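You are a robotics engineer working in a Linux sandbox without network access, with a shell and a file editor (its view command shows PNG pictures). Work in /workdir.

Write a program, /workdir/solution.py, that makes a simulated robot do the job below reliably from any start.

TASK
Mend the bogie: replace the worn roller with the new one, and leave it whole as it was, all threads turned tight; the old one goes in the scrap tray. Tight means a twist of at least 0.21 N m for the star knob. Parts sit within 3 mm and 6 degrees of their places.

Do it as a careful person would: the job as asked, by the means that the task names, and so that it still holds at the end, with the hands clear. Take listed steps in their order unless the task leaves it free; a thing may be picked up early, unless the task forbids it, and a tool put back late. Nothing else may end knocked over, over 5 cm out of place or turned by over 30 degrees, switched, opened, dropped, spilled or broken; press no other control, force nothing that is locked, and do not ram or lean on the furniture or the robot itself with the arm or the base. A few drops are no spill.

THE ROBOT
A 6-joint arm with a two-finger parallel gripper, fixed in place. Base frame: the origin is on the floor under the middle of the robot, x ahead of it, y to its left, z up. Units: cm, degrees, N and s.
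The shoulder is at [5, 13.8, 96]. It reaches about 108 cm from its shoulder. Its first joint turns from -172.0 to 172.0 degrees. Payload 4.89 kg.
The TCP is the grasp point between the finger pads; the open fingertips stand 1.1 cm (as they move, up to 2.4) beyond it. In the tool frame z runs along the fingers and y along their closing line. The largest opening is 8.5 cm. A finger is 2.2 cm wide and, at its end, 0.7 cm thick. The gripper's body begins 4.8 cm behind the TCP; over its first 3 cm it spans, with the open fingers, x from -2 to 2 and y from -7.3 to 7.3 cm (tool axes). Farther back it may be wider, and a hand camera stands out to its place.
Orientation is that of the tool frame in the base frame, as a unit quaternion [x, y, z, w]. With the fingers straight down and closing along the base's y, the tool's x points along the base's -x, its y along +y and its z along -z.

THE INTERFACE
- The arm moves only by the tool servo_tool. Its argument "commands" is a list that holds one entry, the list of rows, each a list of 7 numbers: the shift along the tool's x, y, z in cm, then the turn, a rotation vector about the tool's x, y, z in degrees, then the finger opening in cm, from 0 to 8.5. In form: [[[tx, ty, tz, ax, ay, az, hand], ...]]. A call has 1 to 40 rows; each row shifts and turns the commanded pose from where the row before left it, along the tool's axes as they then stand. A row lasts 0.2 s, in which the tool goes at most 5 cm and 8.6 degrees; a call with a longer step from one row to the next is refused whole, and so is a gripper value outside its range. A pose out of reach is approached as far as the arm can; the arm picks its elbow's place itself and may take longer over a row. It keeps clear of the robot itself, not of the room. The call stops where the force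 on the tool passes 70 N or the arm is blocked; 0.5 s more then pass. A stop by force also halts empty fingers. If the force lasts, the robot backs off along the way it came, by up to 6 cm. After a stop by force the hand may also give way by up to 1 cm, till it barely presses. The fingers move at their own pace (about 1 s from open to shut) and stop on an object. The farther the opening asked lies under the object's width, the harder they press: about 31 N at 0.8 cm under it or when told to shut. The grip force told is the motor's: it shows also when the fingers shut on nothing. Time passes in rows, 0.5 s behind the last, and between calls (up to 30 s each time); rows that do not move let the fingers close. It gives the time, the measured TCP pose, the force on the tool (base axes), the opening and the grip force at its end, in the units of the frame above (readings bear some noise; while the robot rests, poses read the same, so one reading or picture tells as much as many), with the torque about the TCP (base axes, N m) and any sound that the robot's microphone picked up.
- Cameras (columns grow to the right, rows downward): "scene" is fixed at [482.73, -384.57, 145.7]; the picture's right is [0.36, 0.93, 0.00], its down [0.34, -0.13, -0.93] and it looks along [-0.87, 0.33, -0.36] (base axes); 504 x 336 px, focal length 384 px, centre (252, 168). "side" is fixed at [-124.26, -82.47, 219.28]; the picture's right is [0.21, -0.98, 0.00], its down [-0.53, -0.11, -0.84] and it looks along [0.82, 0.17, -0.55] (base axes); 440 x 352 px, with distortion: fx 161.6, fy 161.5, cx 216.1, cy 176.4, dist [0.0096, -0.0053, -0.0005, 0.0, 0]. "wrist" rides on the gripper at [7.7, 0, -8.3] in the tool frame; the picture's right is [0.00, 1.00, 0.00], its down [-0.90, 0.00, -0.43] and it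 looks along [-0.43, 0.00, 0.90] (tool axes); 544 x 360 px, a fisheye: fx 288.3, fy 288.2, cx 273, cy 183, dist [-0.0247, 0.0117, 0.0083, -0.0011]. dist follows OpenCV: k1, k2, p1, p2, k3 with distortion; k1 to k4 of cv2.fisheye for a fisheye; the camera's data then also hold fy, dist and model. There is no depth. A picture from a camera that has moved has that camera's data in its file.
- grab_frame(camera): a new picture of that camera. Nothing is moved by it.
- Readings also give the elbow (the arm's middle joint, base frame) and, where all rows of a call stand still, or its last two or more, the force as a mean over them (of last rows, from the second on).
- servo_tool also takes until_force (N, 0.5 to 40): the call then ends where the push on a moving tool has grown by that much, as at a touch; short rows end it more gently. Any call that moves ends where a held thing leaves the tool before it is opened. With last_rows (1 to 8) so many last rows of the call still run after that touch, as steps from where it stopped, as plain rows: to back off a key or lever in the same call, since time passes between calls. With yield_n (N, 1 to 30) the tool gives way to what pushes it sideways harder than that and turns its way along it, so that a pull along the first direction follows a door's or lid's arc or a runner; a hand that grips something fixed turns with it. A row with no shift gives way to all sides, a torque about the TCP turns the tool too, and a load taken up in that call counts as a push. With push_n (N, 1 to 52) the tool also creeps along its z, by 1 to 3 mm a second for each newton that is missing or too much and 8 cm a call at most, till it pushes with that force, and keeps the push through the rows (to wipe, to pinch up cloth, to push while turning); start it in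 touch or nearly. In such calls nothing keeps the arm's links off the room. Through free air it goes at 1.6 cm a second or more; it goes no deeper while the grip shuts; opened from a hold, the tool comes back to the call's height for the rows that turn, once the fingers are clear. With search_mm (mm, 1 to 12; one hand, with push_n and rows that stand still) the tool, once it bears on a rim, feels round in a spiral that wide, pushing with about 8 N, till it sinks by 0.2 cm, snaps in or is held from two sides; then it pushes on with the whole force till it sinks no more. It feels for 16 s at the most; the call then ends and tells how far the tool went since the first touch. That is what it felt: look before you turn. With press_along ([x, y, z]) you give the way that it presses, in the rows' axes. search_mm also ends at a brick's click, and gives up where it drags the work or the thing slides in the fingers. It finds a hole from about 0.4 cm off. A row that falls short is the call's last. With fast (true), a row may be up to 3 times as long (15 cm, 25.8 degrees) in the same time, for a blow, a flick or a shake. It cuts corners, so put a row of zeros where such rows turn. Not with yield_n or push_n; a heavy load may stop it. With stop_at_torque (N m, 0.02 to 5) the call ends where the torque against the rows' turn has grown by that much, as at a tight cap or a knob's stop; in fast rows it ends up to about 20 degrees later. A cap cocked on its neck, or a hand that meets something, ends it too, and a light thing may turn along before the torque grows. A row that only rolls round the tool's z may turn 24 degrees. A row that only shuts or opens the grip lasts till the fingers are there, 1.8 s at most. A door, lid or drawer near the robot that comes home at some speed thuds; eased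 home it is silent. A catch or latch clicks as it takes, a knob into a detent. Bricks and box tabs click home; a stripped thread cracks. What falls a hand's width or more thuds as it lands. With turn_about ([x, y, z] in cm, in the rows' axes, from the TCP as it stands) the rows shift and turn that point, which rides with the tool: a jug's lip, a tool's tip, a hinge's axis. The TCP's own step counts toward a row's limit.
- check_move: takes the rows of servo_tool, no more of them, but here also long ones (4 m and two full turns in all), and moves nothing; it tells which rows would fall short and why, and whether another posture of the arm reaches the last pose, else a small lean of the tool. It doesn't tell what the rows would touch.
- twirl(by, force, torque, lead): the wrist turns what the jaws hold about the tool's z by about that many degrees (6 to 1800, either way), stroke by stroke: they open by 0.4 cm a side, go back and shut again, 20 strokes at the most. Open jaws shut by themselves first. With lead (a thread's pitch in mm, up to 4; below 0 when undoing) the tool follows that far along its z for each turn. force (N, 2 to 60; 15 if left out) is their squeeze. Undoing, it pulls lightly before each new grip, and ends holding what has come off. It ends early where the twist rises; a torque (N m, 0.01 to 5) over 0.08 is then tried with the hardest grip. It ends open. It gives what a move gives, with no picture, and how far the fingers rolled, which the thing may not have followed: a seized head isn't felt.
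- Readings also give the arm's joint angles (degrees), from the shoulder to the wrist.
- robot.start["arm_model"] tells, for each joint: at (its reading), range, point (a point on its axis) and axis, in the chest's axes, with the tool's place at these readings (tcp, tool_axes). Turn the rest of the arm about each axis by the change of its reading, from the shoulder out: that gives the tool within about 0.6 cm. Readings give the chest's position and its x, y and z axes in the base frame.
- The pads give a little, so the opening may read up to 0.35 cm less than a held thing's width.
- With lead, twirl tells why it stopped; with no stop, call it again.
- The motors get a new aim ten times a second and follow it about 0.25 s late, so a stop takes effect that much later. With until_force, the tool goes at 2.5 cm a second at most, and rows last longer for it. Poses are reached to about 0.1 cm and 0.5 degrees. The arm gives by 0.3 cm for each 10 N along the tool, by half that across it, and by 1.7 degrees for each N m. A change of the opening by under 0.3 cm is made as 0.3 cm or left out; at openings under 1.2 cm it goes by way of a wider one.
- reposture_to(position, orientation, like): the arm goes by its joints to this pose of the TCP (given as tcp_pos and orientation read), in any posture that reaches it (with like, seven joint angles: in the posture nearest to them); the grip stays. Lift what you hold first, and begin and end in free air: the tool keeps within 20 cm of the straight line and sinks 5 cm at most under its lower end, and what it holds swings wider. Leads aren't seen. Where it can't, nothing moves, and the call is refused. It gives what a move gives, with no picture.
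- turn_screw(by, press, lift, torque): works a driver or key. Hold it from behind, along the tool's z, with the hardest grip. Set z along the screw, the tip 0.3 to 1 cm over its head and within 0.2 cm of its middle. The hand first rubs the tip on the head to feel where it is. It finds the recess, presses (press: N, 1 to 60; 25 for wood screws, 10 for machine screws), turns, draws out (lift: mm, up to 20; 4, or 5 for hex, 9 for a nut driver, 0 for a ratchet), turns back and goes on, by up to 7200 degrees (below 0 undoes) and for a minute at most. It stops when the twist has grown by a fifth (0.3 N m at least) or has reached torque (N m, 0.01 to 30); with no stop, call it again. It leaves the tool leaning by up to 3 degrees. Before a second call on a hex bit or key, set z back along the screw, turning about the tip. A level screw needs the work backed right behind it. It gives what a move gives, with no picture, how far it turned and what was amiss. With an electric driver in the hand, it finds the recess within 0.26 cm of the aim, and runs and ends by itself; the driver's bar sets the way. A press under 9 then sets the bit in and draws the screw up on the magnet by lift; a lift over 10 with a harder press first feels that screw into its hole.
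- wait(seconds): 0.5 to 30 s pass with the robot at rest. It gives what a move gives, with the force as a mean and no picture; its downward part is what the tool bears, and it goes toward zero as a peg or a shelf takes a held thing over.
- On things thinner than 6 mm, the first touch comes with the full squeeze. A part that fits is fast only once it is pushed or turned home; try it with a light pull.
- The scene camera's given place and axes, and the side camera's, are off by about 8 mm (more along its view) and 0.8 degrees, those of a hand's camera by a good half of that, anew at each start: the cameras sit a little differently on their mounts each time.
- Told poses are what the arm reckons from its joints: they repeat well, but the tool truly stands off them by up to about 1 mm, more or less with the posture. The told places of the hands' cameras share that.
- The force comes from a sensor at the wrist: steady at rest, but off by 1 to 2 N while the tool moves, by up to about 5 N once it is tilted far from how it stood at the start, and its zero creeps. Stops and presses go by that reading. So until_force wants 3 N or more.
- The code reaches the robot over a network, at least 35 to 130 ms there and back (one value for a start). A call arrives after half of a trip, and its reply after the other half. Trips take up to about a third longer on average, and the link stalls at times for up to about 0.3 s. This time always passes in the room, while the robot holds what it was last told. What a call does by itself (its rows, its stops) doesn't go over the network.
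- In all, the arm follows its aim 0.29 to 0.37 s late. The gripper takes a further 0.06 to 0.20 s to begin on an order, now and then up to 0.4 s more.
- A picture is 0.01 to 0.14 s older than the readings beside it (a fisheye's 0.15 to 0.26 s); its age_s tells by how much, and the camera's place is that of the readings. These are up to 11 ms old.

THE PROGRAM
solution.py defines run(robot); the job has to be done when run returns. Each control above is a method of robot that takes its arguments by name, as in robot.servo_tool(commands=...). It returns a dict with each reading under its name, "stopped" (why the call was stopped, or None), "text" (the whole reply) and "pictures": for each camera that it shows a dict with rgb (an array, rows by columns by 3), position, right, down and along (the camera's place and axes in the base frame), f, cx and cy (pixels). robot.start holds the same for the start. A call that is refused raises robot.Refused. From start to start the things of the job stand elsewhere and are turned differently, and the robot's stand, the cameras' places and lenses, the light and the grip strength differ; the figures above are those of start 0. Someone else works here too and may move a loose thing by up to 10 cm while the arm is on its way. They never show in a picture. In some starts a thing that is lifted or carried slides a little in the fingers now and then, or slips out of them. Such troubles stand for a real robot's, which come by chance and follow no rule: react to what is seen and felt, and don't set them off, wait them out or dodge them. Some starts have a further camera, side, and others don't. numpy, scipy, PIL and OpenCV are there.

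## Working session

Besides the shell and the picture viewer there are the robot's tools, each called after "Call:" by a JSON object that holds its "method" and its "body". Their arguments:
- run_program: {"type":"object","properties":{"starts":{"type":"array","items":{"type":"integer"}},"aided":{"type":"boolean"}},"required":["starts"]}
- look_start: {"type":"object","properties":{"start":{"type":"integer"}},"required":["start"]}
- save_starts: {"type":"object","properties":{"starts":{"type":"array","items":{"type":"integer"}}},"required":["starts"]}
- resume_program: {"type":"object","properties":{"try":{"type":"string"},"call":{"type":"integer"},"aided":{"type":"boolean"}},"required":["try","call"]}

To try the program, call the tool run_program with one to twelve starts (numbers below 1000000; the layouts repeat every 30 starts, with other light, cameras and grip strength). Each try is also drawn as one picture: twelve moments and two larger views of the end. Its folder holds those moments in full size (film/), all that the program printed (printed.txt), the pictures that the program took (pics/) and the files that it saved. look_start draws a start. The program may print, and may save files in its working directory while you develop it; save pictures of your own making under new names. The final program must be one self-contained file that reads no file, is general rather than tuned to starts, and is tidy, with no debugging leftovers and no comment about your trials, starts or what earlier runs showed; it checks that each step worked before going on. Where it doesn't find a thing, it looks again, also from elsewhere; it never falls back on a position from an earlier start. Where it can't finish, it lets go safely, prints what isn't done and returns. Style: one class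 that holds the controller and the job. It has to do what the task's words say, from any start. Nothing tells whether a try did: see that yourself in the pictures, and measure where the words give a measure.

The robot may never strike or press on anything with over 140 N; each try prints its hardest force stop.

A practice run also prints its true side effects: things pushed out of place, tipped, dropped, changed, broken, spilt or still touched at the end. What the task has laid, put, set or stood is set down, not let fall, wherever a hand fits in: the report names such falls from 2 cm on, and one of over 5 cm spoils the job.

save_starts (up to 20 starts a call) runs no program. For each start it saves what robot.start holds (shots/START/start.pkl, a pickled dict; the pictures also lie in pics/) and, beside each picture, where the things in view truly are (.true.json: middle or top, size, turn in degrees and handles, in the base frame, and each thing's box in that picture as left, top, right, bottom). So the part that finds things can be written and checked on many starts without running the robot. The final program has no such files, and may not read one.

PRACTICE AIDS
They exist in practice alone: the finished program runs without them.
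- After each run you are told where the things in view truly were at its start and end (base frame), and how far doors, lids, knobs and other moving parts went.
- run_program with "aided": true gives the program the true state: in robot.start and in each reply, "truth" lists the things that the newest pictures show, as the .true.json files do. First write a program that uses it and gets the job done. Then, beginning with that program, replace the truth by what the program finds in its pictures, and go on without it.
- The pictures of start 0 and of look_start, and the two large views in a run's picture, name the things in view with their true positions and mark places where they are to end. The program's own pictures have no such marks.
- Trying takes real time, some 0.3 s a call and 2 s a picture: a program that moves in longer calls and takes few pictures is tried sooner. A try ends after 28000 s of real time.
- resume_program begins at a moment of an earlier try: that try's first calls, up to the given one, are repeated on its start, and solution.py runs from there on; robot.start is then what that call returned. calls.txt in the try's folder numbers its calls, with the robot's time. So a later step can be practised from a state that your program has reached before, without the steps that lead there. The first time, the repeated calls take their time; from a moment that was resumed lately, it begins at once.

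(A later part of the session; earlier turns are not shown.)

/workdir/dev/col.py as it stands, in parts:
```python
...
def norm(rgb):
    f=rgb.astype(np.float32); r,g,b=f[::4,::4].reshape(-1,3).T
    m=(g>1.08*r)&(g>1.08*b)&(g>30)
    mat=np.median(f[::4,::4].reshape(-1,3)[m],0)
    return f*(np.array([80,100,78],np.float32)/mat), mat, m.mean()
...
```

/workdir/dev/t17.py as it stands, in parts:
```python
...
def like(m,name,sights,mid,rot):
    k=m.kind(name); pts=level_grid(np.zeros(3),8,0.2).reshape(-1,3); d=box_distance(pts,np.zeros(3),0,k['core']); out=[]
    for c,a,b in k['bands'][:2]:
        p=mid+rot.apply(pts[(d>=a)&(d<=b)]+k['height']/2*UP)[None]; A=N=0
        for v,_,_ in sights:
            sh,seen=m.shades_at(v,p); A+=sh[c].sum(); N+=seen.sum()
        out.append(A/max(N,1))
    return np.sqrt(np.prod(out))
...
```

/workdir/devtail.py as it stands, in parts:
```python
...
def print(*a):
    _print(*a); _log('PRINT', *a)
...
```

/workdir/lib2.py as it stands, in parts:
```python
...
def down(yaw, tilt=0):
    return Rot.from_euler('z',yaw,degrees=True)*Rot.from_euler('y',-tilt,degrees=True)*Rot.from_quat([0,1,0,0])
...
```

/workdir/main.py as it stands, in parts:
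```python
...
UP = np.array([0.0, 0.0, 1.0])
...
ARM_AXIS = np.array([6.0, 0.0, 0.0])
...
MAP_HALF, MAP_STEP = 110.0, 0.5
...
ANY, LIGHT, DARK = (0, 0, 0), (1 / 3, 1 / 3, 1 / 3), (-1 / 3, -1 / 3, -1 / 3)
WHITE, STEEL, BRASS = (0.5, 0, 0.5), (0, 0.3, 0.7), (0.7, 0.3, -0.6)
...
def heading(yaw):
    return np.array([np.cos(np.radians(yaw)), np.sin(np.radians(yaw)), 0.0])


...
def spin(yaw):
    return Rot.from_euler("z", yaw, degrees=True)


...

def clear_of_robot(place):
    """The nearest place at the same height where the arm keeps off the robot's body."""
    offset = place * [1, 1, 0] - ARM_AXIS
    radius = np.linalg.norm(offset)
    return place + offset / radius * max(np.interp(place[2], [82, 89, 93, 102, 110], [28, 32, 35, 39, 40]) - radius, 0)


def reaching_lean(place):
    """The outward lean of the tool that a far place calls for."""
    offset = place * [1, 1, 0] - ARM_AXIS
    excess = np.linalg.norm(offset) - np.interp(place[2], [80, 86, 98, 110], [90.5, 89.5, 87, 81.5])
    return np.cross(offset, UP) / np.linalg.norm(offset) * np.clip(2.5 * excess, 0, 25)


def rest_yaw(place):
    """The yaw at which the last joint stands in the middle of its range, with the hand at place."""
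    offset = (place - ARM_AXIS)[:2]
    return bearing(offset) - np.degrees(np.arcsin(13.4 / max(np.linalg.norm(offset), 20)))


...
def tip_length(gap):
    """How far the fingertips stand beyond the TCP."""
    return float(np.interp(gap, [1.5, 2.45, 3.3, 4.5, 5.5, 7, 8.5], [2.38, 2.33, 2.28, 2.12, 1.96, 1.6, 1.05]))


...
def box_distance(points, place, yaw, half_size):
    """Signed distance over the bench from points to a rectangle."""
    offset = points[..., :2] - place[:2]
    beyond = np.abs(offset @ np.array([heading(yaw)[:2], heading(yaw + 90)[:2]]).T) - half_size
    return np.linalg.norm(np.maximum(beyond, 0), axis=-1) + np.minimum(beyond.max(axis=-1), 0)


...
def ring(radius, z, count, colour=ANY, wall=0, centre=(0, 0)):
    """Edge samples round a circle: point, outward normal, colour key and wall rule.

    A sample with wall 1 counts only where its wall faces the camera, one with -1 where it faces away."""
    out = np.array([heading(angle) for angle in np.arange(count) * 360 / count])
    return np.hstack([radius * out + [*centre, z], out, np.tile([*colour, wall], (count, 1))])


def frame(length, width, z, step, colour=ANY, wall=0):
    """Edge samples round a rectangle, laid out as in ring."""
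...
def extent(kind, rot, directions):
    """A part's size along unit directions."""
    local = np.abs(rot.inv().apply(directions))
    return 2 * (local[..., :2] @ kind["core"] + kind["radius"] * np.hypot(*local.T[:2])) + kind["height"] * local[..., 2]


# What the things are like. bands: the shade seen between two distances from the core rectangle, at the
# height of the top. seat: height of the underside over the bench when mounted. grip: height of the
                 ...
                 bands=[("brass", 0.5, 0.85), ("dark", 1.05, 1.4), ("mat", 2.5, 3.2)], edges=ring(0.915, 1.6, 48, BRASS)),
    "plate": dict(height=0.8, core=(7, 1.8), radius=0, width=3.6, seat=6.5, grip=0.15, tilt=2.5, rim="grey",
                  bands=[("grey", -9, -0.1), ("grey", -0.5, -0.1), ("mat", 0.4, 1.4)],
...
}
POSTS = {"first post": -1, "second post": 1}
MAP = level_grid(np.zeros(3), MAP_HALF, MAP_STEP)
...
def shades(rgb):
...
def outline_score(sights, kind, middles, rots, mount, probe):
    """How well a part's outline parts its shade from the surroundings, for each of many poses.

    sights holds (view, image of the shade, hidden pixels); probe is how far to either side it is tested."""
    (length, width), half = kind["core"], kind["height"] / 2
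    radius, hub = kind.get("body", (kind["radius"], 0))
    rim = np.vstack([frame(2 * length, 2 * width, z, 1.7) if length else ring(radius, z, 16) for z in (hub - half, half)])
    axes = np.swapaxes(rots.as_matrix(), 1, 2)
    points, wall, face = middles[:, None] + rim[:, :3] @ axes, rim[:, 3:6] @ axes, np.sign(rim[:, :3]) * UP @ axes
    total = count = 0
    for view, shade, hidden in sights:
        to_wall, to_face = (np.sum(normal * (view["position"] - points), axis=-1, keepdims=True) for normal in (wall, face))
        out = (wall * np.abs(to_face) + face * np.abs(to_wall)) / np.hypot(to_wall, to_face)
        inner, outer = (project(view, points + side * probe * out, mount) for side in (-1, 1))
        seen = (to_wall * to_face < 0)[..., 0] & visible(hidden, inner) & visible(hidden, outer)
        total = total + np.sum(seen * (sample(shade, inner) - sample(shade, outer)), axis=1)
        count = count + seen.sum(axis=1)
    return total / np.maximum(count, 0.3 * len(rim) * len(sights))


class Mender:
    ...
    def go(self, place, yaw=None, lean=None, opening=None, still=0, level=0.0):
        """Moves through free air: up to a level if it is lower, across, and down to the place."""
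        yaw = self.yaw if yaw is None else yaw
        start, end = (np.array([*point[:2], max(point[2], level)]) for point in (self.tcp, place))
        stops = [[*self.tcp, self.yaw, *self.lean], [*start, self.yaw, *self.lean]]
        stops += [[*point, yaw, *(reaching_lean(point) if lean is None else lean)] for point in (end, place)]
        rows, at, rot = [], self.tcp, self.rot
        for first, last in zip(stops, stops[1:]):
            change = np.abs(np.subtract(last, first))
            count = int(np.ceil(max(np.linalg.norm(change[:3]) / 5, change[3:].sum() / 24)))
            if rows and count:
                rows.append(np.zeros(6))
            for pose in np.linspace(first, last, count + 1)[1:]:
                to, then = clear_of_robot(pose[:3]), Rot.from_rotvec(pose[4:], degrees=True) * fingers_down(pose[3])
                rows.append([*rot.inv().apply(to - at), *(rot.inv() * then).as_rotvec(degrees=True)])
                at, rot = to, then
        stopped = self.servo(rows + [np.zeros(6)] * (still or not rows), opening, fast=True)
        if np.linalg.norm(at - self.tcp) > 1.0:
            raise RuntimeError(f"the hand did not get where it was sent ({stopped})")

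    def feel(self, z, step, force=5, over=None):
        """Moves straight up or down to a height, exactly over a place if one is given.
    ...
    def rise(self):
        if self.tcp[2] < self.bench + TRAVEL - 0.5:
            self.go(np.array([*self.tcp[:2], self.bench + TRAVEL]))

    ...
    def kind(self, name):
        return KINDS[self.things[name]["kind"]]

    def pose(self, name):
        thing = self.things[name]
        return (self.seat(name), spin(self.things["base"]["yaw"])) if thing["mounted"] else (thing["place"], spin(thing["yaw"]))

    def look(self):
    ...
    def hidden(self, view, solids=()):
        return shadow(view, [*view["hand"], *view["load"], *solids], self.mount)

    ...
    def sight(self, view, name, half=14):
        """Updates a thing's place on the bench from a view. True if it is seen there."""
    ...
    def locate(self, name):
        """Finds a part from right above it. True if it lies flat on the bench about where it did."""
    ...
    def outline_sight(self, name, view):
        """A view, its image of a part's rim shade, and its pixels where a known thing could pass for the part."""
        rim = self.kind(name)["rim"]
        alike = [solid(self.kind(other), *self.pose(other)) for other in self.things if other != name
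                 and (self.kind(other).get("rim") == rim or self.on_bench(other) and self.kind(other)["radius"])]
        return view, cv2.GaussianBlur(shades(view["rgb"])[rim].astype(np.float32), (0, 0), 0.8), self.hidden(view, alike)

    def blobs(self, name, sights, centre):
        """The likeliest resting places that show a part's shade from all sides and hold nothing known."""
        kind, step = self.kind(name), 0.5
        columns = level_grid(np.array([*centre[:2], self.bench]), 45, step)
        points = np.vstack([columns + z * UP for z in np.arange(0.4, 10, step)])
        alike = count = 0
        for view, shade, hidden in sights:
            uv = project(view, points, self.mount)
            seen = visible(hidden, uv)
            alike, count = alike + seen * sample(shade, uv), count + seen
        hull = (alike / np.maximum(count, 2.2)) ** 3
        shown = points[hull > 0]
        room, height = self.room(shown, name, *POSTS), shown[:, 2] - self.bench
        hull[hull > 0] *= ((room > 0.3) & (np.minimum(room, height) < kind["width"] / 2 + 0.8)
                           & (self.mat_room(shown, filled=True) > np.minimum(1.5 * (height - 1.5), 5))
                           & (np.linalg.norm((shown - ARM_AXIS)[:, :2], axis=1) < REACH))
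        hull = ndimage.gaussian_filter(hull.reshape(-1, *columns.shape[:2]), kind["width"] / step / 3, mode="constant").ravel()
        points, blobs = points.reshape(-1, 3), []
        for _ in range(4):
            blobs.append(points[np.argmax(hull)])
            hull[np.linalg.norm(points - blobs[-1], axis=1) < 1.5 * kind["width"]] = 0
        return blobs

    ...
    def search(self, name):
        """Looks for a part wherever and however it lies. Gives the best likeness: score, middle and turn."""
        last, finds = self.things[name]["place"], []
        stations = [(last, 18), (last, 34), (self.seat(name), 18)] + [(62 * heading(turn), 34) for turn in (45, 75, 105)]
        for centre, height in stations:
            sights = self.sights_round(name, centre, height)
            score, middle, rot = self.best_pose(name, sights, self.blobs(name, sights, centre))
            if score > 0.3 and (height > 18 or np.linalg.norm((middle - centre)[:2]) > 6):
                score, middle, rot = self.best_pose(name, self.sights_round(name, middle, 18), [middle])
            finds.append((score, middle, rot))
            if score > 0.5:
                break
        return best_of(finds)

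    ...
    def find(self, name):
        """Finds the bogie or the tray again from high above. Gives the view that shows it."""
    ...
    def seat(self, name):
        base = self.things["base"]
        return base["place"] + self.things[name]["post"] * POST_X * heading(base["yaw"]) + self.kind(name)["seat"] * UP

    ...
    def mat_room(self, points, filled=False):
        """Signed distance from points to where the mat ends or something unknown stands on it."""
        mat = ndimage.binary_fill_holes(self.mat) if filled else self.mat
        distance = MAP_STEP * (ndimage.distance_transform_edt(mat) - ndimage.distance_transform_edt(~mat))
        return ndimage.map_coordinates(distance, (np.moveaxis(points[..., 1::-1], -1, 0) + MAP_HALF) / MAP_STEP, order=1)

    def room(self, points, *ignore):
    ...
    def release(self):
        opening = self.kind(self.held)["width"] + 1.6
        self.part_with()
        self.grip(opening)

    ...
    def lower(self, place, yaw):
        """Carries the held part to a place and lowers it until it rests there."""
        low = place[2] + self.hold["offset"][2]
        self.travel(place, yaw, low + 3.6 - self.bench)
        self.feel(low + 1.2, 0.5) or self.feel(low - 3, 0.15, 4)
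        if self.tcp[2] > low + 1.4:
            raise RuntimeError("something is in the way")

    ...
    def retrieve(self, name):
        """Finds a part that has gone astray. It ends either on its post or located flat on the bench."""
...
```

```bash
cd /workdir && sed -n 830,1260p main.py
```

```text
        for _ in range(2):
            place, rot, _, share = fit(sights, place, rot, [1, 0.3, 1, 1, 10, 2 * bool(kind["core"][0])],
                                       self.mount, span=3)
        return self.rot.inv().apply(place + rot.apply(kind["height"] * UP) - self.tcp), self.rot.inv() * rot, share

    def note_hold(self, name, bottom):
        """Measures how a part lies in the fingers while it still rests level at a known height."""
        kind = self.kind(name)
        view = self.look()
        place, rot = np.array([*self.tcp[:2], bottom]), spin(self.yaw)
        place, rot, _, _ = fit([(view, kind["edges"], shadow(view, view["hand"], self.mount))], place, rot,
                               [0.5, 0.3, 0, 0, 0, 2 * bool(kind["core"][0])], self.mount, span=8)
        self.held = name
        offset, turn = self.rot.inv().apply(place - self.tcp), self.rot.inv() * rot
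        seen_top, seen_turn, _ = self.fit_held(view, offset, turn)
        self.hold = dict(offset=offset, turn=turn, taken_offset=offset, taken_turn=turn,
                         seen_top=seen_top, seen_turn=seen_turn)

    def check_hold(self, view):
        """Follows a part that has slid in the fingers. True if it still lies well enough to be fitted."""
        hold, kind = self.hold, self.kind(self.held)
        fits = [self.fit_held(view, hold["taken_offset"] + [0, 0, slide], hold["taken_turn"])
                for slide in (0, 0.3, -0.3, 0.6)]
        top, turn, share = max(fits, key=lambda found: found[2] - 0.2 * np.linalg.norm(found[0] - hold["seen_top"]))
        if share < 0.4:
            return False
        slide, tilt = top - hold["seen_top"], (turn * hold["seen_turn"].inv()).as_rotvec(degrees=True)
        ray = top - self.rot.inv().apply(view["position"] - self.tcp)
        ray /= np.linalg.norm(ray)
        if abs(np.cross(ray, slide)[1]) < 0.05 and abs(ray @ slide) < 0.4:
            slide -= ray * (ray @ slide)    # depth is the least certain, and a true slide shows across it
        hold.update(offset=hold["taken_offset"] + slide, turn=spin(tilt[2]) * hold["taken_turn"])
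        return np.linalg.norm(tilt[:2]) < kind["tilt"] and slide[2] < 0.6 * (kind["height"] - kind["grip"])

    def part_with(self):
        """Notes that the held part has left the fingers: onto its post if it was over it, else hereabouts."""
        name, (place, rot) = self.held, self.held_pose()
        self.things[name].update(place=np.array([*place[:2], self.bench]), yaw=bearing(rot.apply([1, 0, 0])),
                                 mounted=np.linalg.norm((place - self.seat(name))[:2]) < 0.5, astray=False)
        self.held = None

    def release(self):
        opening = self.kind(self.held)["width"] + 1.6
        self.part_with()
        self.grip(opening)

    def reach_for(self, name, place, yaw, width=None, leeway=0.25):
        """Lowers the open fingers round a part. True unless they met something more than leeway early."""
        kind = self.kind(name)
        width = width or kind["width"]
        z = place[2] + kind["grip"] + tip_length(width)
        if np.linalg.norm((place - self.tcp)[:2]) > 0.5 or abs(yaw - self.yaw) > 0.5 or self.opening != width + 1.7:
            self.go(np.array([*place[:2], self.tcp[2]]), usable_yaw(yaw, place), opening=width + 1.7)
        return not self.feel(z, 0.5, over=place) or self.tcp[2] < z + leeway

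    def expect_grip(self, name):
        if self.state["gripper_force"] < 5 or not -0.4 < self.state["finger_gap"] - self.kind(name)["width"] < 0.25:
            raise RuntimeError("the fingers did not close on it")

    def close_on(self, name, bottom):
        self.grip(self.kind(name)["width"] - 1.1)
        self.expect_grip(name)
        self.note_hold(name, bottom)

    def flat_pose(self, name):
        thing = self.things[name]
        return thing["place"] + self.kind(name)["height"] / 2 * UP, spin(thing["yaw"])

    def seated_pose(self, name):
        """The middle and turn of a part that has been let go on its post; a knob stays on top of the thread."""
        height = self.kind(name)["height"] / 2 + THREAD * (self.things[name]["kind"] == "knob")
        return self.seat(name) + height * UP, spin(self.things["base"]["yaw"])

    def grasp(self, name, middle, rot):
        """The hand's yaw that suits a loose part best. Also gives the part's width and the hand's room there."""
        kind = self.kind(name)
        yaws = rest_yaw(middle) + np.arange(-160, 161, 2.0)
        widths = extent(kind, rot, np.array([heading(yaw + 90) for yaw in yaws]))
        skew = widths - ndimage.minimum_filter1d(widths, 21)
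        hands = np.array([middle + (kind["grip"] - kind["height"] / 2 + tip_length(width) + 0.35) * UP
                          + fingers_down(yaw).apply(hand_points(width + 1.7)) for yaw, width in zip(yaws, widths)])
        room = self.elbow_room(hands, name).min(axis=1)
        merit = (3 * np.minimum(room, 2) - 5 * skew
                 - 20 * np.maximum(widths - kind["width"] - 0.3, 0) - 2 * (widths < 0.8 * kind["width"])
                 - 0.002 * np.abs(wrap(yaws - self.things[name]["yaw"]) if kind["core"][0] else yaws - self.yaw))
        best = np.argmax(merit)
        return yaws[best], widths[best], room[best]

    def reach_for_loose(self, name, middle, rot):
        """Lowers the open fingers round a loose part; one that is hemmed in is dragged clear."""
        kind = self.kind(name)
        yaw, width, room = self.grasp(name, middle, rot)
        half = extent(kind, rot, UP) / 2
        depth = min(half, 1.6)
        if self.reach_for(name, middle - depth * UP, yaw, width, max(depth - kind["height"] / 2, 0.25)):
            return
        if room < 0.6:
            self.drag(name, middle - (half - 0.3) * UP)
        raise RuntimeError("the fingers met something on the way down")

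    def drag(self, name, foot):
        """Draws a part away from its neighbours with the fingertips on its top."""
        ways = np.arange(0, 360, 15)
        way = ways[np.argmax(self.elbow_room(foot + 3 * np.array([heading(way) for way in ways]), name))]
        self.travel(foot + 0.5 * heading(way), way + 180, opening=1.5)
        if self.feel(foot[2] + tip_length(1.5), 0.5):
            self.servo([np.zeros(6)] * 3 + [[*self.rot.inv().apply(0.3 * heading(way)), 0, 0, 0]] * 10, push_n=7)

    def lower(self, place, yaw):
        """Carries the held part to a place and lowers it until it rests there."""
        low = place[2] + self.hold["offset"][2]
        self.travel(place, yaw, low + 3.6 - self.bench)
        self.feel(low + 1.2, 0.5) or self.feel(low - 3, 0.15, 4)
        if self.tcp[2] > low + 1.4:
            raise RuntimeError("something is in the way")

    def park(self, name):
        """Takes a part, unless it is in the hand, and sets it down at a bare place."""
        half_length, yaw = self.kind(name)["core"][0], self.work_yaw(name)
        place = self.over_free_place(yaw, half_length)
        if not self.held:
            self.take(name)
        self.lower(place, yaw if half_length else rest_yaw(place) + np.clip(self.yaw - rest_yaw(self.tcp), -140, 140))
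        self.release()

    # ---- Recovering a part that has fallen ----

    def turning_place(self):
        """A bare place and a yaw at which the hand can lean far to both sides."""
        yaw = rest_yaw(self.things["base"]["place"]) + 90
        return self.over_free_place(yaw, 16) - 4 * heading(yaw), yaw

    def roll_over(self, name, place, yaw, quarters):
        """Sets the held round part down and rolls it over, a quarter turn at a time, between the fingers."""
        kind = self.kind(name)
        self.lower(place, yaw)

        def leaning(angle, height):
            lean = angle * heading(yaw + 90)
            return place + height * UP + Rot.from_rotvec(lean, degrees=True).apply(UP) * (tip_length(kind["width"]) - 0.05), lean

        self.part_with()
        for height in [kind["height"] / 2, kind["radius"]][-quarters:]:
            tcp, lean = leaning(-35, height)
            self.go(tcp + 0.5 * UP, lean=lean, opening=kind["width"] + 1)
            self.feel(tcp[2], 0.15, 4)
            self.grip(kind["width"] - 1.1)
            self.expect_grip(name)
            tcp, lean = leaning(55, kind["radius"] + 1.5)
            self.go(tcp, lean=lean, level=tcp[2] + 0.5)
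            self.feel(leaning(55, 0.3)[0][2], 0.2, 4)
        self.grip(kind["width"] + 1.6)

    def rescue(self, name, middle, rot):
        """Takes a part as it lies and lays it down flat at a bare place."""
        kind = self.kind(name)
        rolls = not kind["core"][0] and lies_on_side(rot)
        place, yaw = self.turning_place() if rolls else (self.over_free_place(self.yaw, kind["core"][0]), self.yaw)
        self.travel(middle, self.grasp(name, middle, rot)[0])
        self.reach_for_loose(name, middle, rot)
        self.grip(0.0)
        if self.state["finger_gap"] < 0.5 * kind["height"]:
            raise RuntimeError("the fingers did not close on it")
        by_faces = self.state["finger_gap"] < 0.7 * kind["width"]
        self.held = name
        self.hold = dict(offset=UP * (self.tcp[2] - middle[2] + extent(kind, rot, UP) / 2 + by_faces),
                         turn=self.rot.inv() * spin(self.yaw))
        self.draw_off()
        if rolls and not by_faces:
            return self.roll_over(name, place, yaw, 1)
        self.lower(place, yaw)
        self.release()
        if by_faces:    # it stands on edge: a fingertip tips it over
            self.go(place + (0.7 * kind["width"] + tip_length(self.opening)) * UP)
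            self.go(self.tcp + kind["width"] * heading(yaw + 90))

    def retrieve(self, name):
        """Finds a part that has gone astray. It ends either on its post or located flat on the bench."""
        thing, kind = self.things[name], self.kind(name)
        for _ in range(4):
            score, middle, rot = self.search(name)
            if score < 0.35:    # it is hardest to see at its post, so feel for it there
                middle, rot = self.seated_pose(name)
            bottom = middle - kind["height"] / 2 * UP
            off_seat, level = bottom - self.seat(name), rot.apply(UP)[2] > 0.98
            thing.update(place=np.array([*middle[:2], self.bench]), raised=np.clip(off_seat[2], 0, THREAD),
                         yaw=thing["yaw"] + wrap(bearing(rot.apply([1, 0, 0])) - thing["yaw"], 180),
                         mounted=level and name != "plate" and np.linalg.norm(off_seat[:2]) < 0.6)
            if thing["mounted"] or level and bottom[2] < self.bench + 0.25 and self.locate(name):
                return
            self.rescue(name, middle, rot)
        raise RuntimeError("it can't be laid flat")

    # ---- Taking apart ----

    def draw_off(self):
        """Draws the held part up until it is clear of its post."""
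        thing = self.things[self.held]
        thing["mounted"] = self.feel(self.bench + STUD_TOP + 0.9 + self.hold["offset"][2], 0.5, 9)
        if thing["mounted"]:
            raise RuntimeError("it sticks on its post")

    def lift_off(self, name):
        """Takes a loose part off its post."""
        self.hover(name, 13, self.kind(name)["width"] + 1.7)
        seat = self.seat(name)
        if not self.reach_for(name, seat, self.work_yaw(name)):
            raise RuntimeError("the fingers met something on the way down")
        self.close_on(name, seat[2])
        self.draw_off()

    def threaded(self):
        """Pulls lightly at the knob in the fingers. True if its thread holds it."""
        return self.feel(self.tcp[2] + 0.5, 0.1, 5)

    def unscrew(self, name):
        """Undoes a knob stroke by stroke, and ends holding it."""
        thing, kind = self.things[name], self.kind(name)
        depth = kind["grip"] + tip_length(kind["width"])
        self.hover(name, 14, kind["width"] + 1.7)
        seat = self.seat(name)
        start_yaw = rest_yaw(seat) - WRIST_END
        if not self.reach_for(name, seat + thing["raised"] * UP, start_yaw):
            raise RuntimeError("the fingers met something on the way down")
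        for _ in range(12):
            self.twist(-2 * WRIST_END, 24, kind["width"] - 1)
            self.expect_grip(name)
            thing["raised"] = min(thing["raised"] + STROKE, THREAD)
            if thing["raised"] > 0.6 * THREAD and not self.threaded():
                thing["mounted"] = False
                return self.note_hold(name, self.tcp[2] - depth)
            self.go(seat + (thing["raised"] + depth) * UP, start_yaw, opening=kind["width"] + 1)
        raise RuntimeError("it does not come off")

    def scrap(self, name):
        """Sets the worn roller down in the tray, and sees that it lies there."""
        tray = self.things["tray"]
        self.take(name)
        self.find("tray")
        along, across = heading(tray["yaw"]), heading(tray["yaw"] + 90)
        place = tray["place"] + 0.4 * UP
        if reaching_lean(place + TRAVEL * UP).any():
            place -= 1.2 * along * np.sign(along @ place) + 1.2 * across * np.sign(across @ place)
        rest = rest_yaw(place)
        self.lower(place, rest + wrap(tray["yaw"] + 90 - rest, 180))
        self.release()
        self.sight(self.find("tray"), name)
        if box_distance(self.things[name]["place"], tray["place"], tray["yaw"], KINDS["tray"]["core"]) > -1:
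            raise RuntimeError("it does not lie in the tray")

    # ---- Putting together ----

    def line_up(self, name):
        """Brings the held part over its post, just clear of the stud. Gives the TCP's place with it seated."""
        if not self.check_hold(self.hover(name, STUD_TOP + 0.9 + self.hold["offset"][2])):
            raise RuntimeError("it has shifted in the fingers")
        yaw = self.yaw
        if self.things[name]["kind"] == "knob":
            yaw = rest_yaw(self.tcp) + WRIST_END
        elif self.things[name]["kind"] == "plate":
            yaw += wrap(self.things["base"]["yaw"] - bearing(self.held_pose()[1].apply([1, 0, 0])), 180)
        if abs(yaw - self.yaw) > 0.5:
            self.go(self.tcp, yaw)
        return self.seat(name) - self.rot.apply(self.hold["offset"])

    def seated(self, name):
        """Sees whether the held part is at its seat."""
        return self.track_base(self.look()) and np.linalg.norm(self.held_pose()[0] - self.seat(name)) < 0.35

    def put_on(self, name):
        """Takes a part and slides it down its post to its seat."""
        self.take(name)
        for _ in range(3):
            home = self.line_up(name)
            self.feel(home[2] - 0.5, 0.2, 6, over=home)
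            if self.tcp[2] > home[2] + 0.2:
                self.feel(home[2] - 0.5, 0.15, 14)
            for _ in range(2):
                if self.tcp[2] > home[2] + 0.6:
                    self.servo([np.zeros(6)] * 2, push_n=10, search_mm=3)
            if self.seated(name):
                return self.release()
            self.draw_off()
        raise RuntimeError("it does not go onto its post")

    def start_thread(self, name):
        """Sets the held knob on its stud and turns it till the thread holds it."""
        for attempt in range(4):
            home = self.line_up(name)
            if not self.feel(home[2] + THREAD - 0.5, 0.12, 4, over=home):
                self.draw_off()
                self.roll_over(name, *self.turning_place(), 2)
                raise RuntimeError("it was upside down")
            if attempt > 1:
                self.servo([np.zeros(6)] * 2, push_n=5, search_mm=2)
            self.twist(2 * WRIST_END, 8.5, push_n=3, stop_at_torque=0.15,
                       turn_about=[*map(float, self.hold["offset"][:2]), 0.0])
            if self.threaded():
                return
            self.draw_off()
        raise RuntimeError("its thread does not take")

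    def screw_on(self, name):
        """Takes a knob, starts it on its thread, runs it home stroke by stroke and tightens it."""
        thing, kind = self.things[name], self.kind(name)
        self.take(name)
        self.start_thread(name)
        self.held = None
        thing.update(mounted=True, raised=THREAD - STROKE)
        seat = self.seat(name)
        centre, start_yaw = seat + (kind["grip"] + tip_length(kind["width"])) * UP, rest_yaw(seat) + WRIST_END
        for _ in range(12):
            self.go(centre + thing["raised"] * UP, start_yaw, opening=kind["width"] + 1)
            step = 24 if thing["raised"] > STROKE + 0.15 else 10
            stopped = self.twist(2 * WRIST_END, step, kind["width"] - 1, stop_at_torque=0.12)
            self.expect_grip(name)
            thing["raised"] = max(thing["raised"] - LEAD * (start_yaw - self.yaw) / 360, 0)
            if stopped and thing["raised"] < 0.35 and self.tighten(name, centre):
                return
        raise RuntimeError("it does not run home")

    def tighten(self, name, centre):
        """Turns a knob on in small steps, reading the twist at rest. True if it has become tight."""
        width = self.kind(name)["width"]
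        self.go(centre, max(self.yaw, rest_yaw(centre) - 60), opening=width + 1, still=2)
        zero = self.state["torque"][2]
        twist = 0.0
        for _ in range(10):
            self.servo([[0, 0, 0, 0, 0, 5 if twist < 0.18 else 2.5], np.zeros(6)], width - 1.5)
            twist = max(twist, self.state["torque"][2] - zero)
            if twist >= TWIST_AIM:
                break
        self.grip(width + 1.6)
        print(f"{name}: turned with {twist:.2f} N m")
        return twist >= TWIST_LEAST

    # ---- The job ----

    def take(self, name):
        thing = self.things[name]
        if thing["astray"] or not (thing["mounted"] or self.locate(name)):
            self.retrieve(name)
        thing["astray"] = thing["place"] is not None    # until it is next laid down, should this fail
        if not thing["mounted"]:
            self.reach_for_loose(name, *self.flat_pose(name))
            self.close_on(name, self.bench)
        elif thing["kind"] == "knob":
            self.unscrew(name)
        else:
            self.lift_off(name)

    def let_go(self):
        """Leaves the hand empty and clear of the bench, with a held part set down."""
        if self.held and self.things[self.held]["mounted"]:
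            self.feel(self.seat(self.held)[2] + self.hold["offset"][2], 0.3, 6)
            self.release()
        elif self.held:
            self.park(self.held)
        self.grip(max(self.opening, min(self.state["finger_gap"] + 1.5, 8.5)))
        self.rise()

    def attempt(self, action, name):
        """Does one step with a part; after a mishap the part is found and taken anew. True if it is done."""
        for count in range(8):
            try:
                if count:
                    self.let_go()
                action(name)
                return True
            except (RuntimeError, self.robot.Refused) as trouble:
                print(f"{name}: {trouble}")
        return False

    def prepare(self):
        """Gets to know the bench and the bogie. True if that is done."""
        for _ in range(3):
            try:
                self.survey()
                self.touch_bench()
                self.calibrate()
                return True
            except RuntimeError as trouble:
                print(f"Looking round: {trouble}")
        return False

    def mend(self):
        steps = {"take off the first knob": ("first knob", self.park),
                 "take off the second knob": ("second knob", self.park),
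                 "take off the plate": ("plate", self.park),
                 "take off the spacer": ("spacer", self.park),
                 "scrap the worn roller": ("worn roller", self.scrap),
                 "fit the new roller": ("new roller", self.put_on),
                 "fit the spacer": ("spacer", self.put_on),
                 "fit the plate": ("plate", self.put_on),
                 "screw on the second knob": ("second knob", self.screw_on),
                 "screw on the first knob": ("first knob", self.screw_on)}
        undone = list(steps)
        try:
            for step, (name, action) in steps.items() if self.prepare() else ():
                if self.attempt(action, name):
                    undone.remove(step)
                    continue
                self.let_go()
                if name != "worn roller" or self.things[name]["place"] is None:
                    break
            self.rise()
            self.go(self.tcp + 10 * UP)
        except (RuntimeError, self.robot.Refused) as trouble:
            print(f"Stopped: {trouble}")
        print(f"Not done: {'; '.join(undone)}." if undone else "The bogie is mended.")


def run(robot):
    Mender(robot).mend()
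```

```bash
cd /workdir && ls runs | tail -15 && cat devtail.py | head -120 && cat dev/quiet.py && cat dev/collect.py && grep -h "spot" runs/027_*/printed.txt | grep tray | head -70
```

```text
024_start97
025_start93
026_start99
027_start100
027_start101
027_start102
027_start103
027_start104
027_start105
027_start106
027_start107
027_start108
027_start109
027_start110
027_start111


# ======== development wrapper ========
import pickle as _pk, sys as _sys, time as _time, traceback as _tb
_LOG = open('log.txt', 'w')
def _log(*a):
    _LOG.write(' '.join(str(np.round(x, 3).tolist()) if isinstance(x, (np.ndarray, float, np.floating)) else str(x) for x in a) + '\n'); _LOG.flush()
def _where():
    f = _sys._getframe(2); n = []
    while f:
        if isinstance(f.f_locals.get('self'), Mender) and f.f_code.co_name not in ('servo', 'mend', 'attempt', 'take', 'wrapped'): n.append(f.f_code.co_name)
        f = f.f_back
    return '<'.join(n[:4])
_KNOWN = {'text', 'time', 'tcp_pos', 'orientation', 'contact_force', 'mean force', 'torque', 'finger_gap', 'gripper_force', 'joint angles', 'elbow', 'chest position', 'chest axes', 'pictures', 'truth'}
class _Proxy:
    def __init__(s, r):
        s.r = r; s.start = r.start; s.Refused = r.Refused; s.n = 0; s.k = 0; s.m = None
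    def __getattr__(s, name):
        fn = getattr(s.r, name)
        def call(**kw):
            o = fn(**kw); s.n += 1
            if name == 'grab_frame':
                m = s.m; s.k += 1
                _pk.dump(dict(pictures=o['pictures'], truth=o.get('truth'), reading={k: v for k, v in m.state.items() if k not in ('pictures', 'truth')},
                              me={k: v for k, v in m.__dict__.items() if k in ('opening', 'mount', 'bench', 'things', 'held', 'hold')}), open('v%03d.pkl' % s.k, 'wb'))
                _log(s.n, 'PIC v%03d' % s.k, _where())
                if o.get('truth'):
                    _log('      truth', '; '.join('%s %s y%d t%d' % (t['name'], t['centre'], t['yaw'], t['tilt']) for t in o['truth'] if 'tilt' in t and t['name'] not in ('leaflet', 'oil can') and np.hypot(*(np.array(t['centre'][:2]) - m.tcp[:2])) < (7 if m.held or 'hover' in _where() else 16)))
            elif 'tcp_pos' in o:
                z = Rot.from_quat(o['orientation']).apply([0, 0, 1])
                _log(s.n, 't', o['time'], _where(), {k: v for k, v in kw.items() if k not in ('commands', 'fast')} or '', 'p', o['tcp_pos'], 'tilt', np.round(np.degrees(z[:2]), 1), 'j6', o['joint angles'][-1], 'F', o['contact_force'], 'Tz', o['torque'][2], 'gap', o['finger_gap'], 'gf', o['gripper_force'], (o['stopped'] or '')[:150], ' | '.join(l for l in o['text'].split('\n') if ':' not in l))
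                odd = {k: v for k, v in o.items() if k not in _KNOWN and not k.startswith(('stopped', 'joints allow'))}
                if odd: _log('      ODD', odd)
                if 'search_mm' in kw: _log('     ', o['text'].split('chest axes')[-1][50:].replace('\n', ' | '))
            return o
        return call
_fit = fit
def fit(sights, place, rot, slack, mount, *a, **k):
    r = _fit(sights, place, rot, slack, mount, *a, **k)
    if _sys._getframe(1).f_code.co_name not in ('fit_held', 'fit_face'): _log('      fit', _sys._getframe(1).f_code.co_name, 'at', r[0], 'moved', rot.inv().apply(r[0] - place), 'turn', np.round((rot.inv() * r[1]).as_rotvec(degrees=True), 2), 'share %.2f' % r[3])
    return r
def _wrap(name, after):
    fn = getattr(Mender, name)
    def wrapped(self, *a, **k):
        r = fn(self, *a, **k); after(self, a, r); return r
    setattr(Mender, name, wrapped)
_wrap('spot', lambda s, a, r: _log('      spot', a[1], '%.2f' % r[0], r[1], r[2]))
_wrap('best_pose', lambda s, a, r: _log('      pose', a[0], '%.2f' % r[0], np.round(r[1], 2), 'tilt %.0f' % np.degrees(np.arccos(abs(r[2].apply(UP)[2])))))
_wrap('note_hold', lambda s, a, r: _log('      hold', s.hold['offset'], 'seen', s.hold['seen_top']))
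_wrap('check_hold', lambda s, a, r: _log('      check_hold', r, s.hold['offset'], np.round((s.hold['turn'] * s.hold['taken_turn'].inv()).as_rotvec(degrees=True), 1)))
_wrap('fit_held', lambda s, a, r: _sys._getframe(2).f_code.co_name != 'note_hold' and _log('      held: slide', r[0] - s.hold['seen_top'], 'tilt', np.round((r[1] * s.hold['seen_turn'].inv()).as_rotvec(degrees=True), 1), 'share %.2f' % r[2]))
_wrap('seated', lambda s, a, r: _log('      seated', r, s.held_pose()[0] - s.seat(a[0])))
_wrap('calibrate', lambda s, a, r: (_log('      mount', s.mount, 'bench', s.bench, s.things['base']), _pk.dump(s.mat, open('mat.pkl', 'wb'))))
_print = print
def print(*a):
    _print(*a); _log('PRINT', *a)
def run(robot):
    p = _Proxy(robot); m = Mender(p); p.m = m; t0 = _time.time()
    try:
        m.mend()
    except Exception:
        _log(_tb.format_exc()); _print(_tb.format_exc()[-600:])
    _print('sim', m.state['time'], 'real %.0f' % (_time.time() - t0))

_TRUE = {'knob': 'star knob', 'spacer': 'bronze spacer', 'plate': 'bridge plate', 'roller': 'roller', 'worn': 'worn roller'}


# ======== development only: logs the real search against the truth ========
def _truth(self, name, ks):
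    others = [self.pose(o)[0] + self.kind(o)['height'] / 2 * UP for o in self.things if o != name and self.things[o]['kind'] == self.things[name]['kind']]
    for k in ks:
        for t in _pk.load(open('v%03d.pkl' % k, 'rb'))['truth'] or []:
            if t['name'] == _TRUE[self.things[name]['kind']] and all(np.linalg.norm(o - t['centre']) > 1 for o in others): return t
_sights_round = Mender.sights_round
def sights_round(self, name, centre, height):
    sights = _sights_round(self, name, centre, height); k = self.robot.k
    self.robot.t = _truth(self, name, (k - 2, k - 1, k))
    _pk.dump(dict(name=name, centre=centre, height=height, k=k, mat=self.mat, truth=self.robot.t), open('s%03d.pkl' % k, 'wb'))
    if self.robot.t and self.robot.t['centre'][2] < 70: _print('   on the floor'); raise SystemExit
    return sights
Mender.sights_round = sights_round
def _tell(self, a, r):
    t = _truth(self, a[0], range(self.robot.k, max(self.robot.k - 20, 0), -1))
    _print('   s%d %.2f' % (self.robot.k, r[0]), t and 'e%.1f t%.0f/%d z%.1f' % (np.linalg.norm(r[1] - t['centre']), np.degrees(np.arccos(min(1, abs(r[2].apply(UP)[2])))), t['tilt'], t['centre'][2] - self.bench))
_wrap('search', _tell)
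for _n in ('rescue', 'drag', 'roll_over'):
    def _mk(n, fn):
        def wrapped(self, *a): _print('   ' + n, self.robot.n); return fn(self, *a)
        return wrapped
    setattr(Mender, _n, _mk(_n, getattr(Mender, _n)))
_p0 = _print
def _print(*a):
    if not (a and str(a[0]).startswith(('   lies', 'INJECT')) ) and 'turned with' not in str(a[0]) and not ('slipped' in str(a[0]) and _print.__dict__.pop('inj', 0)): _p0(*a)
    elif str(a[0]).startswith('INJECT'): _p0('I', *a[1:4]); _print.inj = 1
```

```bash
cd /workdir && for r in runs/027_*; do echo $r; grep -B3 "spot tray" $r/log.txt | grep -E "PIC|spot tray" | sed 's/^[0-9]* //' | cut -c1-60 | paste - - | awk '{printf "   %s %s %s %s |", $2,$3,$6,""} END {print ""}'; done
```

```text
runs/027_start100
   v001 look<survey<prepare 0.92  |   v002 look<survey<prepare 0.78  |   v003 look<survey<prepare 0.57  |   v023 look<find<scrap 0.80  |   v024 look<find<scrap 0.95  |
runs/027_start101
   v001 look<survey<prepare 0.56  |   v002 look<survey<prepare 0.88  |   v003 look<survey<prepare 0.93  |   v023 look<find<scrap 0.80  |   v024 look<find<scrap 0.95  |
runs/027_start102
   v001 look<survey<prepare 0.57  |   v002 look<survey<prepare 0.86  |   v003 look<survey<prepare 0.95  |   v023 look<find<scrap 0.75  |   v024 look<find<scrap 0.95  |
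runs/027_start103
   v001 look<survey<prepare 0.77  |   v002 look<survey<prepare 0.77  |   v003 look<survey<prepare 0.77  |   v004 look<survey<prepare 0.45  |   v005 look<survey<prepare 0.94  |   v025 look<find<scrap 0.83  |   v026 look<find<scrap 0.95  |
runs/027_start104
   v001 look<survey<prepare 0.57  |   v002 look<survey<prepare 0.88  |   v003 look<survey<prepare 0.93  |   v026 look<find<scrap 0.81  |   v027 look<find<scrap 0.95  |
runs/027_start105
   v001 look<survey<prepare 0.40  |   v002 look<survey<prepare 0.40  |   v003 look<survey<prepare 0.80  |   v023 look<find<scrap 0.90  |   v024 look<find<scrap 0.94  |
runs/027_start106
   v001 look<survey<prepare 0.90  |   v002 look<survey<prepare 0.74  |   v003 look<survey<prepare 0.57  |   v023 look<find<scrap 0.79  |   v024 look<find<scrap 0.95  |
runs/027_start107
   v001 look<survey<prepare 0.75  |   v002 look<survey<prepare 0.78  |   v003 look<survey<prepare 0.74  |   v004 look<survey<prepare 0.45  |   v005 look<survey<prepare 0.94  |   v025 look<find<scrap 0.81  |   v026 look<find<scrap 0.95  |
runs/027_start108
   v001 look<survey<prepare 0.61  |   v002 look<survey<prepare 0.79  |   v003 look<survey<prepare 0.95  |   v023 look<find<scrap 0.79  |   v024 look<find<scrap 0.95  |
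runs/027_start109
   v001 look<survey<prepare 0.90  |   v002 look<survey<prepare 0.88  |   v003 look<survey<prepare 0.58  |   v026 look<find<scrap 0.81  |   v027 look<find<scrap 0.95  |
runs/027_start110
   v001 look<survey<prepare 0.55  |   v002 look<survey<prepare 0.77  |   v003 look<survey<prepare 0.93  |   v023 look<find<scrap 0.75  |   v024 look<find<scrap 0.94  |
runs/027_start111
   v001 look<survey<prepare 0.87  |   v002 look<survey<prepare 0.70  |   v003 look<survey<prepare 0.59  |   v023 look<find<scrap 0.83  |   v024 look<find<scrap 0.95  |
```

```bash
cd /workdir && for r in runs/027_*; do grep -A1 "spot worn" $r/log.txt | cut -c1-150 | paste - - | cut -c1-230; done
```

```text
      spot worn roller 0.94 [69.651, 61.85, 74.067] 0	      fit sight at [69.76, 61.903, 74.067] moved [0.053, -0.108, 0.0] turn [0.0, 0.0, 0.0] share 1.00
      spot worn roller 0.95 [69.58, 57.083, 74.037] 0	      fit sight at [69.755, 57.168, 74.037] moved [0.085, -0.175, 0.0] turn [0.0, 0.0, 0.0] share 1.00
      spot worn roller 0.96 [64.795, 57.131, 74.067] 0	      fit sight at [64.927, 57.216, 74.067] moved [0.085, -0.131, 0.0] turn [0.0, 0.0, 0.0] share 1.00
      spot worn roller 0.93 [55.037, 67.23, 74.077] 0	      fit sight at [55.09, 67.306, 74.077] moved [0.071, -0.06, 0.0] turn [0.0, 0.0, 0.0] share 1.00
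      spot worn roller 0.93 [69.571, 57.097, 74.027] 0	      fit sight at [69.674, 57.216, 74.027] moved [0.12, -0.103, 0.0] turn [0.0, 0.0, 0.0] share 1.00
      spot worn roller 0.93 [68.561, 70.688, 74.087] 0	      fit sight at [68.534, 70.782, 74.087] moved [0.095, 0.026, 0.0] turn [0.0, 0.0, 0.0] share 1.00
      spot worn roller 0.94 [68.943, 61.008, 74.057] 0	      fit sight at [68.993, 61.024, 74.057] moved [0.011, -0.052, 0.0] turn [0.0, 0.0, 0.0] share 1.00
      spot worn roller 0.93 [55.121, 67.168, 74.077] 0	      fit sight at [55.142, 67.26, 74.077] moved [0.09, -0.029, 0.0] turn [0.0, 0.0, 0.0] share 1.00
      spot worn roller 0.95 [60.029, 57.055, 74.027] 0	      fit sight at [60.106, 57.181, 74.027] moved [0.12, -0.086, 0.0] turn [0.0, 0.0, 0.0] share 1.00
      spot worn roller 0.94 [70.044, 56.966, 74.067] 0	      fit sight at [70.15, 57.01, 74.067] moved [0.044, -0.106, 0.0] turn [0.0, 0.0, 0.0] share 1.00
      spot worn roller 0.94 [73.754, 60.652, 73.987] 0	      fit sight at [73.795, 60.746, 73.987] moved [0.094, -0.041, 0.0] turn [0.0, 0.0, 0.0] share 1.00
      spot worn roller 0.97 [69.021, 61.145, 74.087] 0	      fit sight at [69.098, 61.189, 74.087] moved [0.044, -0.077, 0.0] turn [0.0, 0.0, 0.0] share 0.98
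```

```bash
cd /workdir && python3 - <<'EOF'
s = open('main.py').read()
def rep(a, b, n=1):
    global s
    assert s.count(a) == n, (s.count(a), a)
    s = s.replace(a, b)

rep('''def clear_of_robot(place):
    """The nearest place at the same height where the arm keeps off the robot's body."""
    offset = place * [1, 1, 0] - ARM_AXIS
    radius = np.linalg.norm(offset)
    return place + offset / radius * max(np.interp(place[2], [82, 89, 93, 102, 110], [28, 32, 35, 39, 40]) - radius, 0)
''', '''def upright_reach(z):
    """How far from its axis the arm reaches at a height with the fingers straight down."""
    return np.interp(z, [80, 86, 98, 110], [90.5, 89.5, 87, 81.5])


def reachable(place):
    """The nearest place at the same height that the arm reaches while it keeps off the robot's body."""
    offset = place * [1, 1, 0] - ARM_AXIS
    radius = np.linalg.norm(offset)
    least = np.interp(place[2], [82, 89, 93, 102, 110], [28, 32, 35, 39, 40])
    return place + offset / radius * (np.clip(radius, least, upright_reach(place[2]) + 9) - radius)
''')
rep('''np.linalg.norm(offset) - np.interp(place[2], [80, 86, 98, 110], [90.5, 89.5, 87, 81.5])''', '''np.linalg.norm(offset) - upright_reach(place[2])''')
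rep('clear_of_robot(pose[:3])', 'reachable(pose[:3])')

rep('''    return 2 * (local[..., :2] @ kind["core"] + kind["radius"] * np.hypot(*local.T[:2])) + kind["height"] * local[..., 2]
''', '''    across = local[..., :2] @ kind["core"] + kind["radius"] * np.hypot(*local.T[:2])
    return 2 * across + kind["height"] * local[..., 2]
''')

a = s.index('# What the things are like.')
b = s.index('POSTS = {')
s = s[:a] + '''# What the things are like. Seen from above, each is a core rectangle (half sizes) grown by a radius.
#   bands: the shades seen between two distances from the core, at the height of the top
#   edges: samples of the edges that a fit uses
#   rim:   the shade along the outline
#   body:  radius of the outline and height of a hub under it, where the thing isn't a plain drum
#   width: size between the fingers
#   seat:  height of the underside over the bench when mounted
#   grip:  height of the fingertips over the underside
#   tilt:  how far it may seem to have turned in the fingers and still be fitted
BEARING = np.vstack([ring(0.86, 3, 32, LIGHT), ring(1.29, 3, 40, DARK), ring(1.64, 3, 48, STEEL)])
KINDS = {
    "base": dict(height=1.2, core=(10, 3.8), radius=0,
                 bands=[("white", -1.2, -0.2), ("thing", -9, -0.2), ("tinted", -9, -1.5),
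                        ("mat", 0.7, 2), ("mat", 2, 4)],
                 edges=np.vstack([frame(20, 7.6, 1.2, 1, WHITE, -1)] + [
                     ring(0.41, 1.2, 16, DARK, centre=(x, y)) for x in (-8.7, 8.7) for y in (-2.4, 2.4)])),
    "tray": dict(height=3.2, core=(8, 6), radius=0,
                 bands=[("red", -9, -0.2), ("red", -1.2, -0.2), ("mat", 0.5, 3)]),
    "post": dict(height=7.0, core=(0, 0), radius=0.5, seat=1.2),
    "knob": dict(height=1.6, core=(0, 0), radius=1.65, width=3.3, seat=7.3, grip=0.35, tilt=6, rim="knob",
                 bands=[("brass", 0.5, 0.85), ("dark", 1.05, 1.4), ("mat", 2.5, 3.2)],
                 edges=ring(0.915, 1.6, 48, BRASS), body=(1.48, 0.4)),
''' + s[s.index('    "plate": dict(height=0.8'):]

rep('''    rim = np.vstack([frame(2 * length, 2 * width, z, 1.7) if length else ring(radius, z, 16) for z in (hub - half, half)])
''', '''    rim = np.vstack([frame(2 * length, 2 * width, z, 1.7) if length else ring(radius, z, 16)
                     for z in (hub - half, half)])
''')
rep('''        to_wall, to_face = (np.sum(normal * (view["position"] - points), axis=-1, keepdims=True) for normal in (wall, face))
''', '''        to_camera = view["position"] - points
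        to_wall, to_face = (np.sum(normal * to_camera, axis=-1, keepdims=True) for normal in (wall, face))
''')
rep('''        return (self.seat(name), spin(self.things["base"]["yaw"])) if thing["mounted"] else (thing["place"], spin(thing["yaw"]))
''', '''        if thing["mounted"]:
            return self.seat(name), spin(self.things["base"]["yaw"])
        return thing["place"], spin(thing["yaw"])
''')
rep('''        return view, cv2.GaussianBlur(shades(view["rgb"])[rim].astype(np.float32), (0, 0), 0.8), self.hidden(view, alike)
''', '''        shade = cv2.GaussianBlur(shades(view["rgb"])[rim].astype(np.float32), (0, 0), 0.8)
        return view, shade, self.hidden(view, alike)
''')
rep('''        hull = ndimage.gaussian_filter(hull.reshape(-1, *columns.shape[:2]), kind["width"] / step / 3, mode="constant").ravel()
''', '''        hull = hull.reshape(-1, *columns.shape[:2])
        hull = ndimage.gaussian_filter(hull, kind["width"] / step / 3, mode="constant").ravel()
''')
rep('''        stations = [(last, 18), (last, 34), (self.seat(name), 18)] + [(62 * heading(turn), 34) for turn in (45, 75, 105)]
''', '''        stations = [(last, 18), (last, 34), (self.seat(name), 18)]
        stations += [(62 * heading(turn), 34) for turn in (45, 75, 105)]
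''')
rep('''        return ndimage.map_coordinates(distance, (np.moveaxis(points[..., 1::-1], -1, 0) + MAP_HALF) / MAP_STEP, order=1)
''', '''        cells = (np.moveaxis(points[..., 1::-1], -1, 0) + MAP_HALF) / MAP_STEP
        return ndimage.map_coordinates(distance, cells, order=1)
''')
rep('''            return place + height * UP + Rot.from_rotvec(lean, degrees=True).apply(UP) * (tip_length(kind["width"]) - 0.05), lean
''', '''            back = Rot.from_rotvec(lean, degrees=True).apply(UP)
            return place + height * UP + back * (tip_length(kind["width"]) - 0.05), lean
''')

# retrieve
rep('''        """Finds a part that has gone astray. It ends either on its post or located flat on the bench."""''',
    '''        """Finds a part that has gone astray. It ends either on its post or flat on the bench."""''')
rep('''            if thing["mounted"] or level and bottom[2] < self.bench + 0.25 and self.locate(name):
''', '''            if thing["mounted"] or level and bottom[2] < self.bench + 0.25:
''')

# park
rep('''        self.lower(place, yaw if half_length else rest_yaw(place) + np.clip(self.yaw - rest_yaw(self.tcp), -140, 140))
        self.release()
''', '''        self.lower(place, yaw if half_length else rest_yaw(place) + np.clip(self.yaw - rest_yaw(self.tcp), -140, 140))
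        self.release()
        self.track_down(name)
        if self.things[name]["mounted"]:
            raise RuntimeError("it is still on its post")
''')
rep('''    def take(self, name):
        thing = self.things[name]
        if thing["astray"] or not (thing["mounted"] or self.locate(name)):
            self.retrieve(name)
''', '''    def track_down(self, name):
        """Makes sure of where a part is: on its post or flat on the bench."""
        thing = self.things[name]
        if thing["astray"] or not (thing["mounted"] or self.locate(name)):
            self.retrieve(name)

    def take(self, name):
        thing = self.things[name]
        self.track_down(name)
''')

# scrap
rep('''        self.sight(self.find("tray"), name)
        if box_distance(self.things[name]["place"], tray["place"], tray["yaw"], KINDS["tray"]["core"]) > -1:
''', '''        seen = self.sight(self.find("tray"), name)
        if not seen or box_distance(self.things[name]["place"], tray["place"], tray["yaw"], KINDS["tray"]["core"]) > -1:
''')

# ending
rep('''    def attempt(self, action, name):''', '''    def withdraw(self):
        """Lifts the hand clear at the end. A part that is still held is first set down where it is."""
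        if self.held:
            self.feel(self.bench + self.hold["offset"][2] - 1, 0.5)
            self.release()
        self.rise()
        self.go(self.tcp + 10 * UP)

    def attempt(self, action, name):''')
rep('''                    break
            self.rise()
            self.go(self.tcp + 10 * UP)
        except (RuntimeError, self.robot.Refused) as trouble:
            print(f"Stopped: {trouble}")
''', '''                    break
        except (RuntimeError, self.robot.Refused) as trouble:
            print(f"Stopped: {trouble}")
        try:
            self.withdraw()
        except (RuntimeError, self.robot.Refused) as trouble:
            print(f"Withdrawing: {trouble}")
''')
open('main.py', 'w').write(s)
EOF
awk 'length > 120 {print FILENAME": "FNR": "length}' main.py; python3 -c "import ast;ast.parse(open('/workdir/main.py').read())"; python3 -m pyflakes main.py 2>&1 | head; sed -n '/def let_go/,$p' main.py
```

```text
python3.13: No module named pyflakes
    def let_go(self):
        """Leaves the hand empty and clear of the bench, with a held part set down."""
        if self.held and self.things[self.held]["mounted"]:
            self.feel(self.seat(self.held)[2] + self.hold["offset"][2], 0.3, 6)
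            self.release()
        elif self.held:
            self.park(self.held)
        self.grip(max(self.opening, min(self.state["finger_gap"] + 1.5, 8.5)))
        self.rise()

    def withdraw(self):
        """Lifts the hand clear at the end. A part that is still held is first set down where it is."""
        if self.held:
            self.feel(self.bench + self.hold["offset"][2] - 1, 0.5)
            self.release()
        self.rise()
        self.go(self.tcp + 10 * UP)

    def attempt(self, action, name):
        """Does one step with a part; after a mishap the part is found and taken anew. True if it is done."""
        for count in range(8):
            try:
                if count:
                    self.let_go()
                action(name)
                return True
            except (RuntimeError, self.robot.Refused) as trouble:
                print(f"{name}: {trouble}")
        return False

    def prepare(self):
        """Gets to know the bench and the bogie. True if that is done."""
        for _ in range(3):
            try:
                self.survey()
                self.touch_bench()
                self.calibrate()
                return True
            except RuntimeError as trouble:
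                print(f"Looking round: {trouble}")
        return False

    def mend(self):
        steps = {"take off the first knob": ("first knob", self.park),
                 "take off the second knob": ("second knob", self.park),
                 "take off the plate": ("plate", self.park),
                 "take off the spacer": ("spacer", self.park),
                 "scrap the worn roller": ("worn roller", self.scrap),
                 "fit the new roller": ("new roller", self.put_on),
                 "fit the spacer": ("spacer", self.put_on),
                 "fit the plate": ("plate", self.put_on),
                 "screw on the second knob": ("second knob", self.screw_on),
                 "screw on the first knob": ("first knob", self.screw_on)}
        undone = list(steps)
        try:
            for step, (name, action) in steps.items() if self.prepare() else ():
                if self.attempt(action, name):
                    undone.remove(step)
                    continue
                self.let_go()
                if name != "worn roller" or self.things[name]["place"] is None:
                    break
        except (RuntimeError, self.robot.Refused) as trouble:
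            print(f"Stopped: {trouble}")
        try:
            self.withdraw()
        except (RuntimeError, self.robot.Refused) as trouble:
            print(f"Withdrawing: {trouble}")
        print(f"Not done: {'; '.join(undone)}." if undone else "The bogie is mended.")


def run(robot):
    Mender(robot).mend()
```

```bash
cd /workdir && cp main.py dev/main_v6.py && cp main.py solution.py && python3 -c "import solution"
```

```text
(no output)
```

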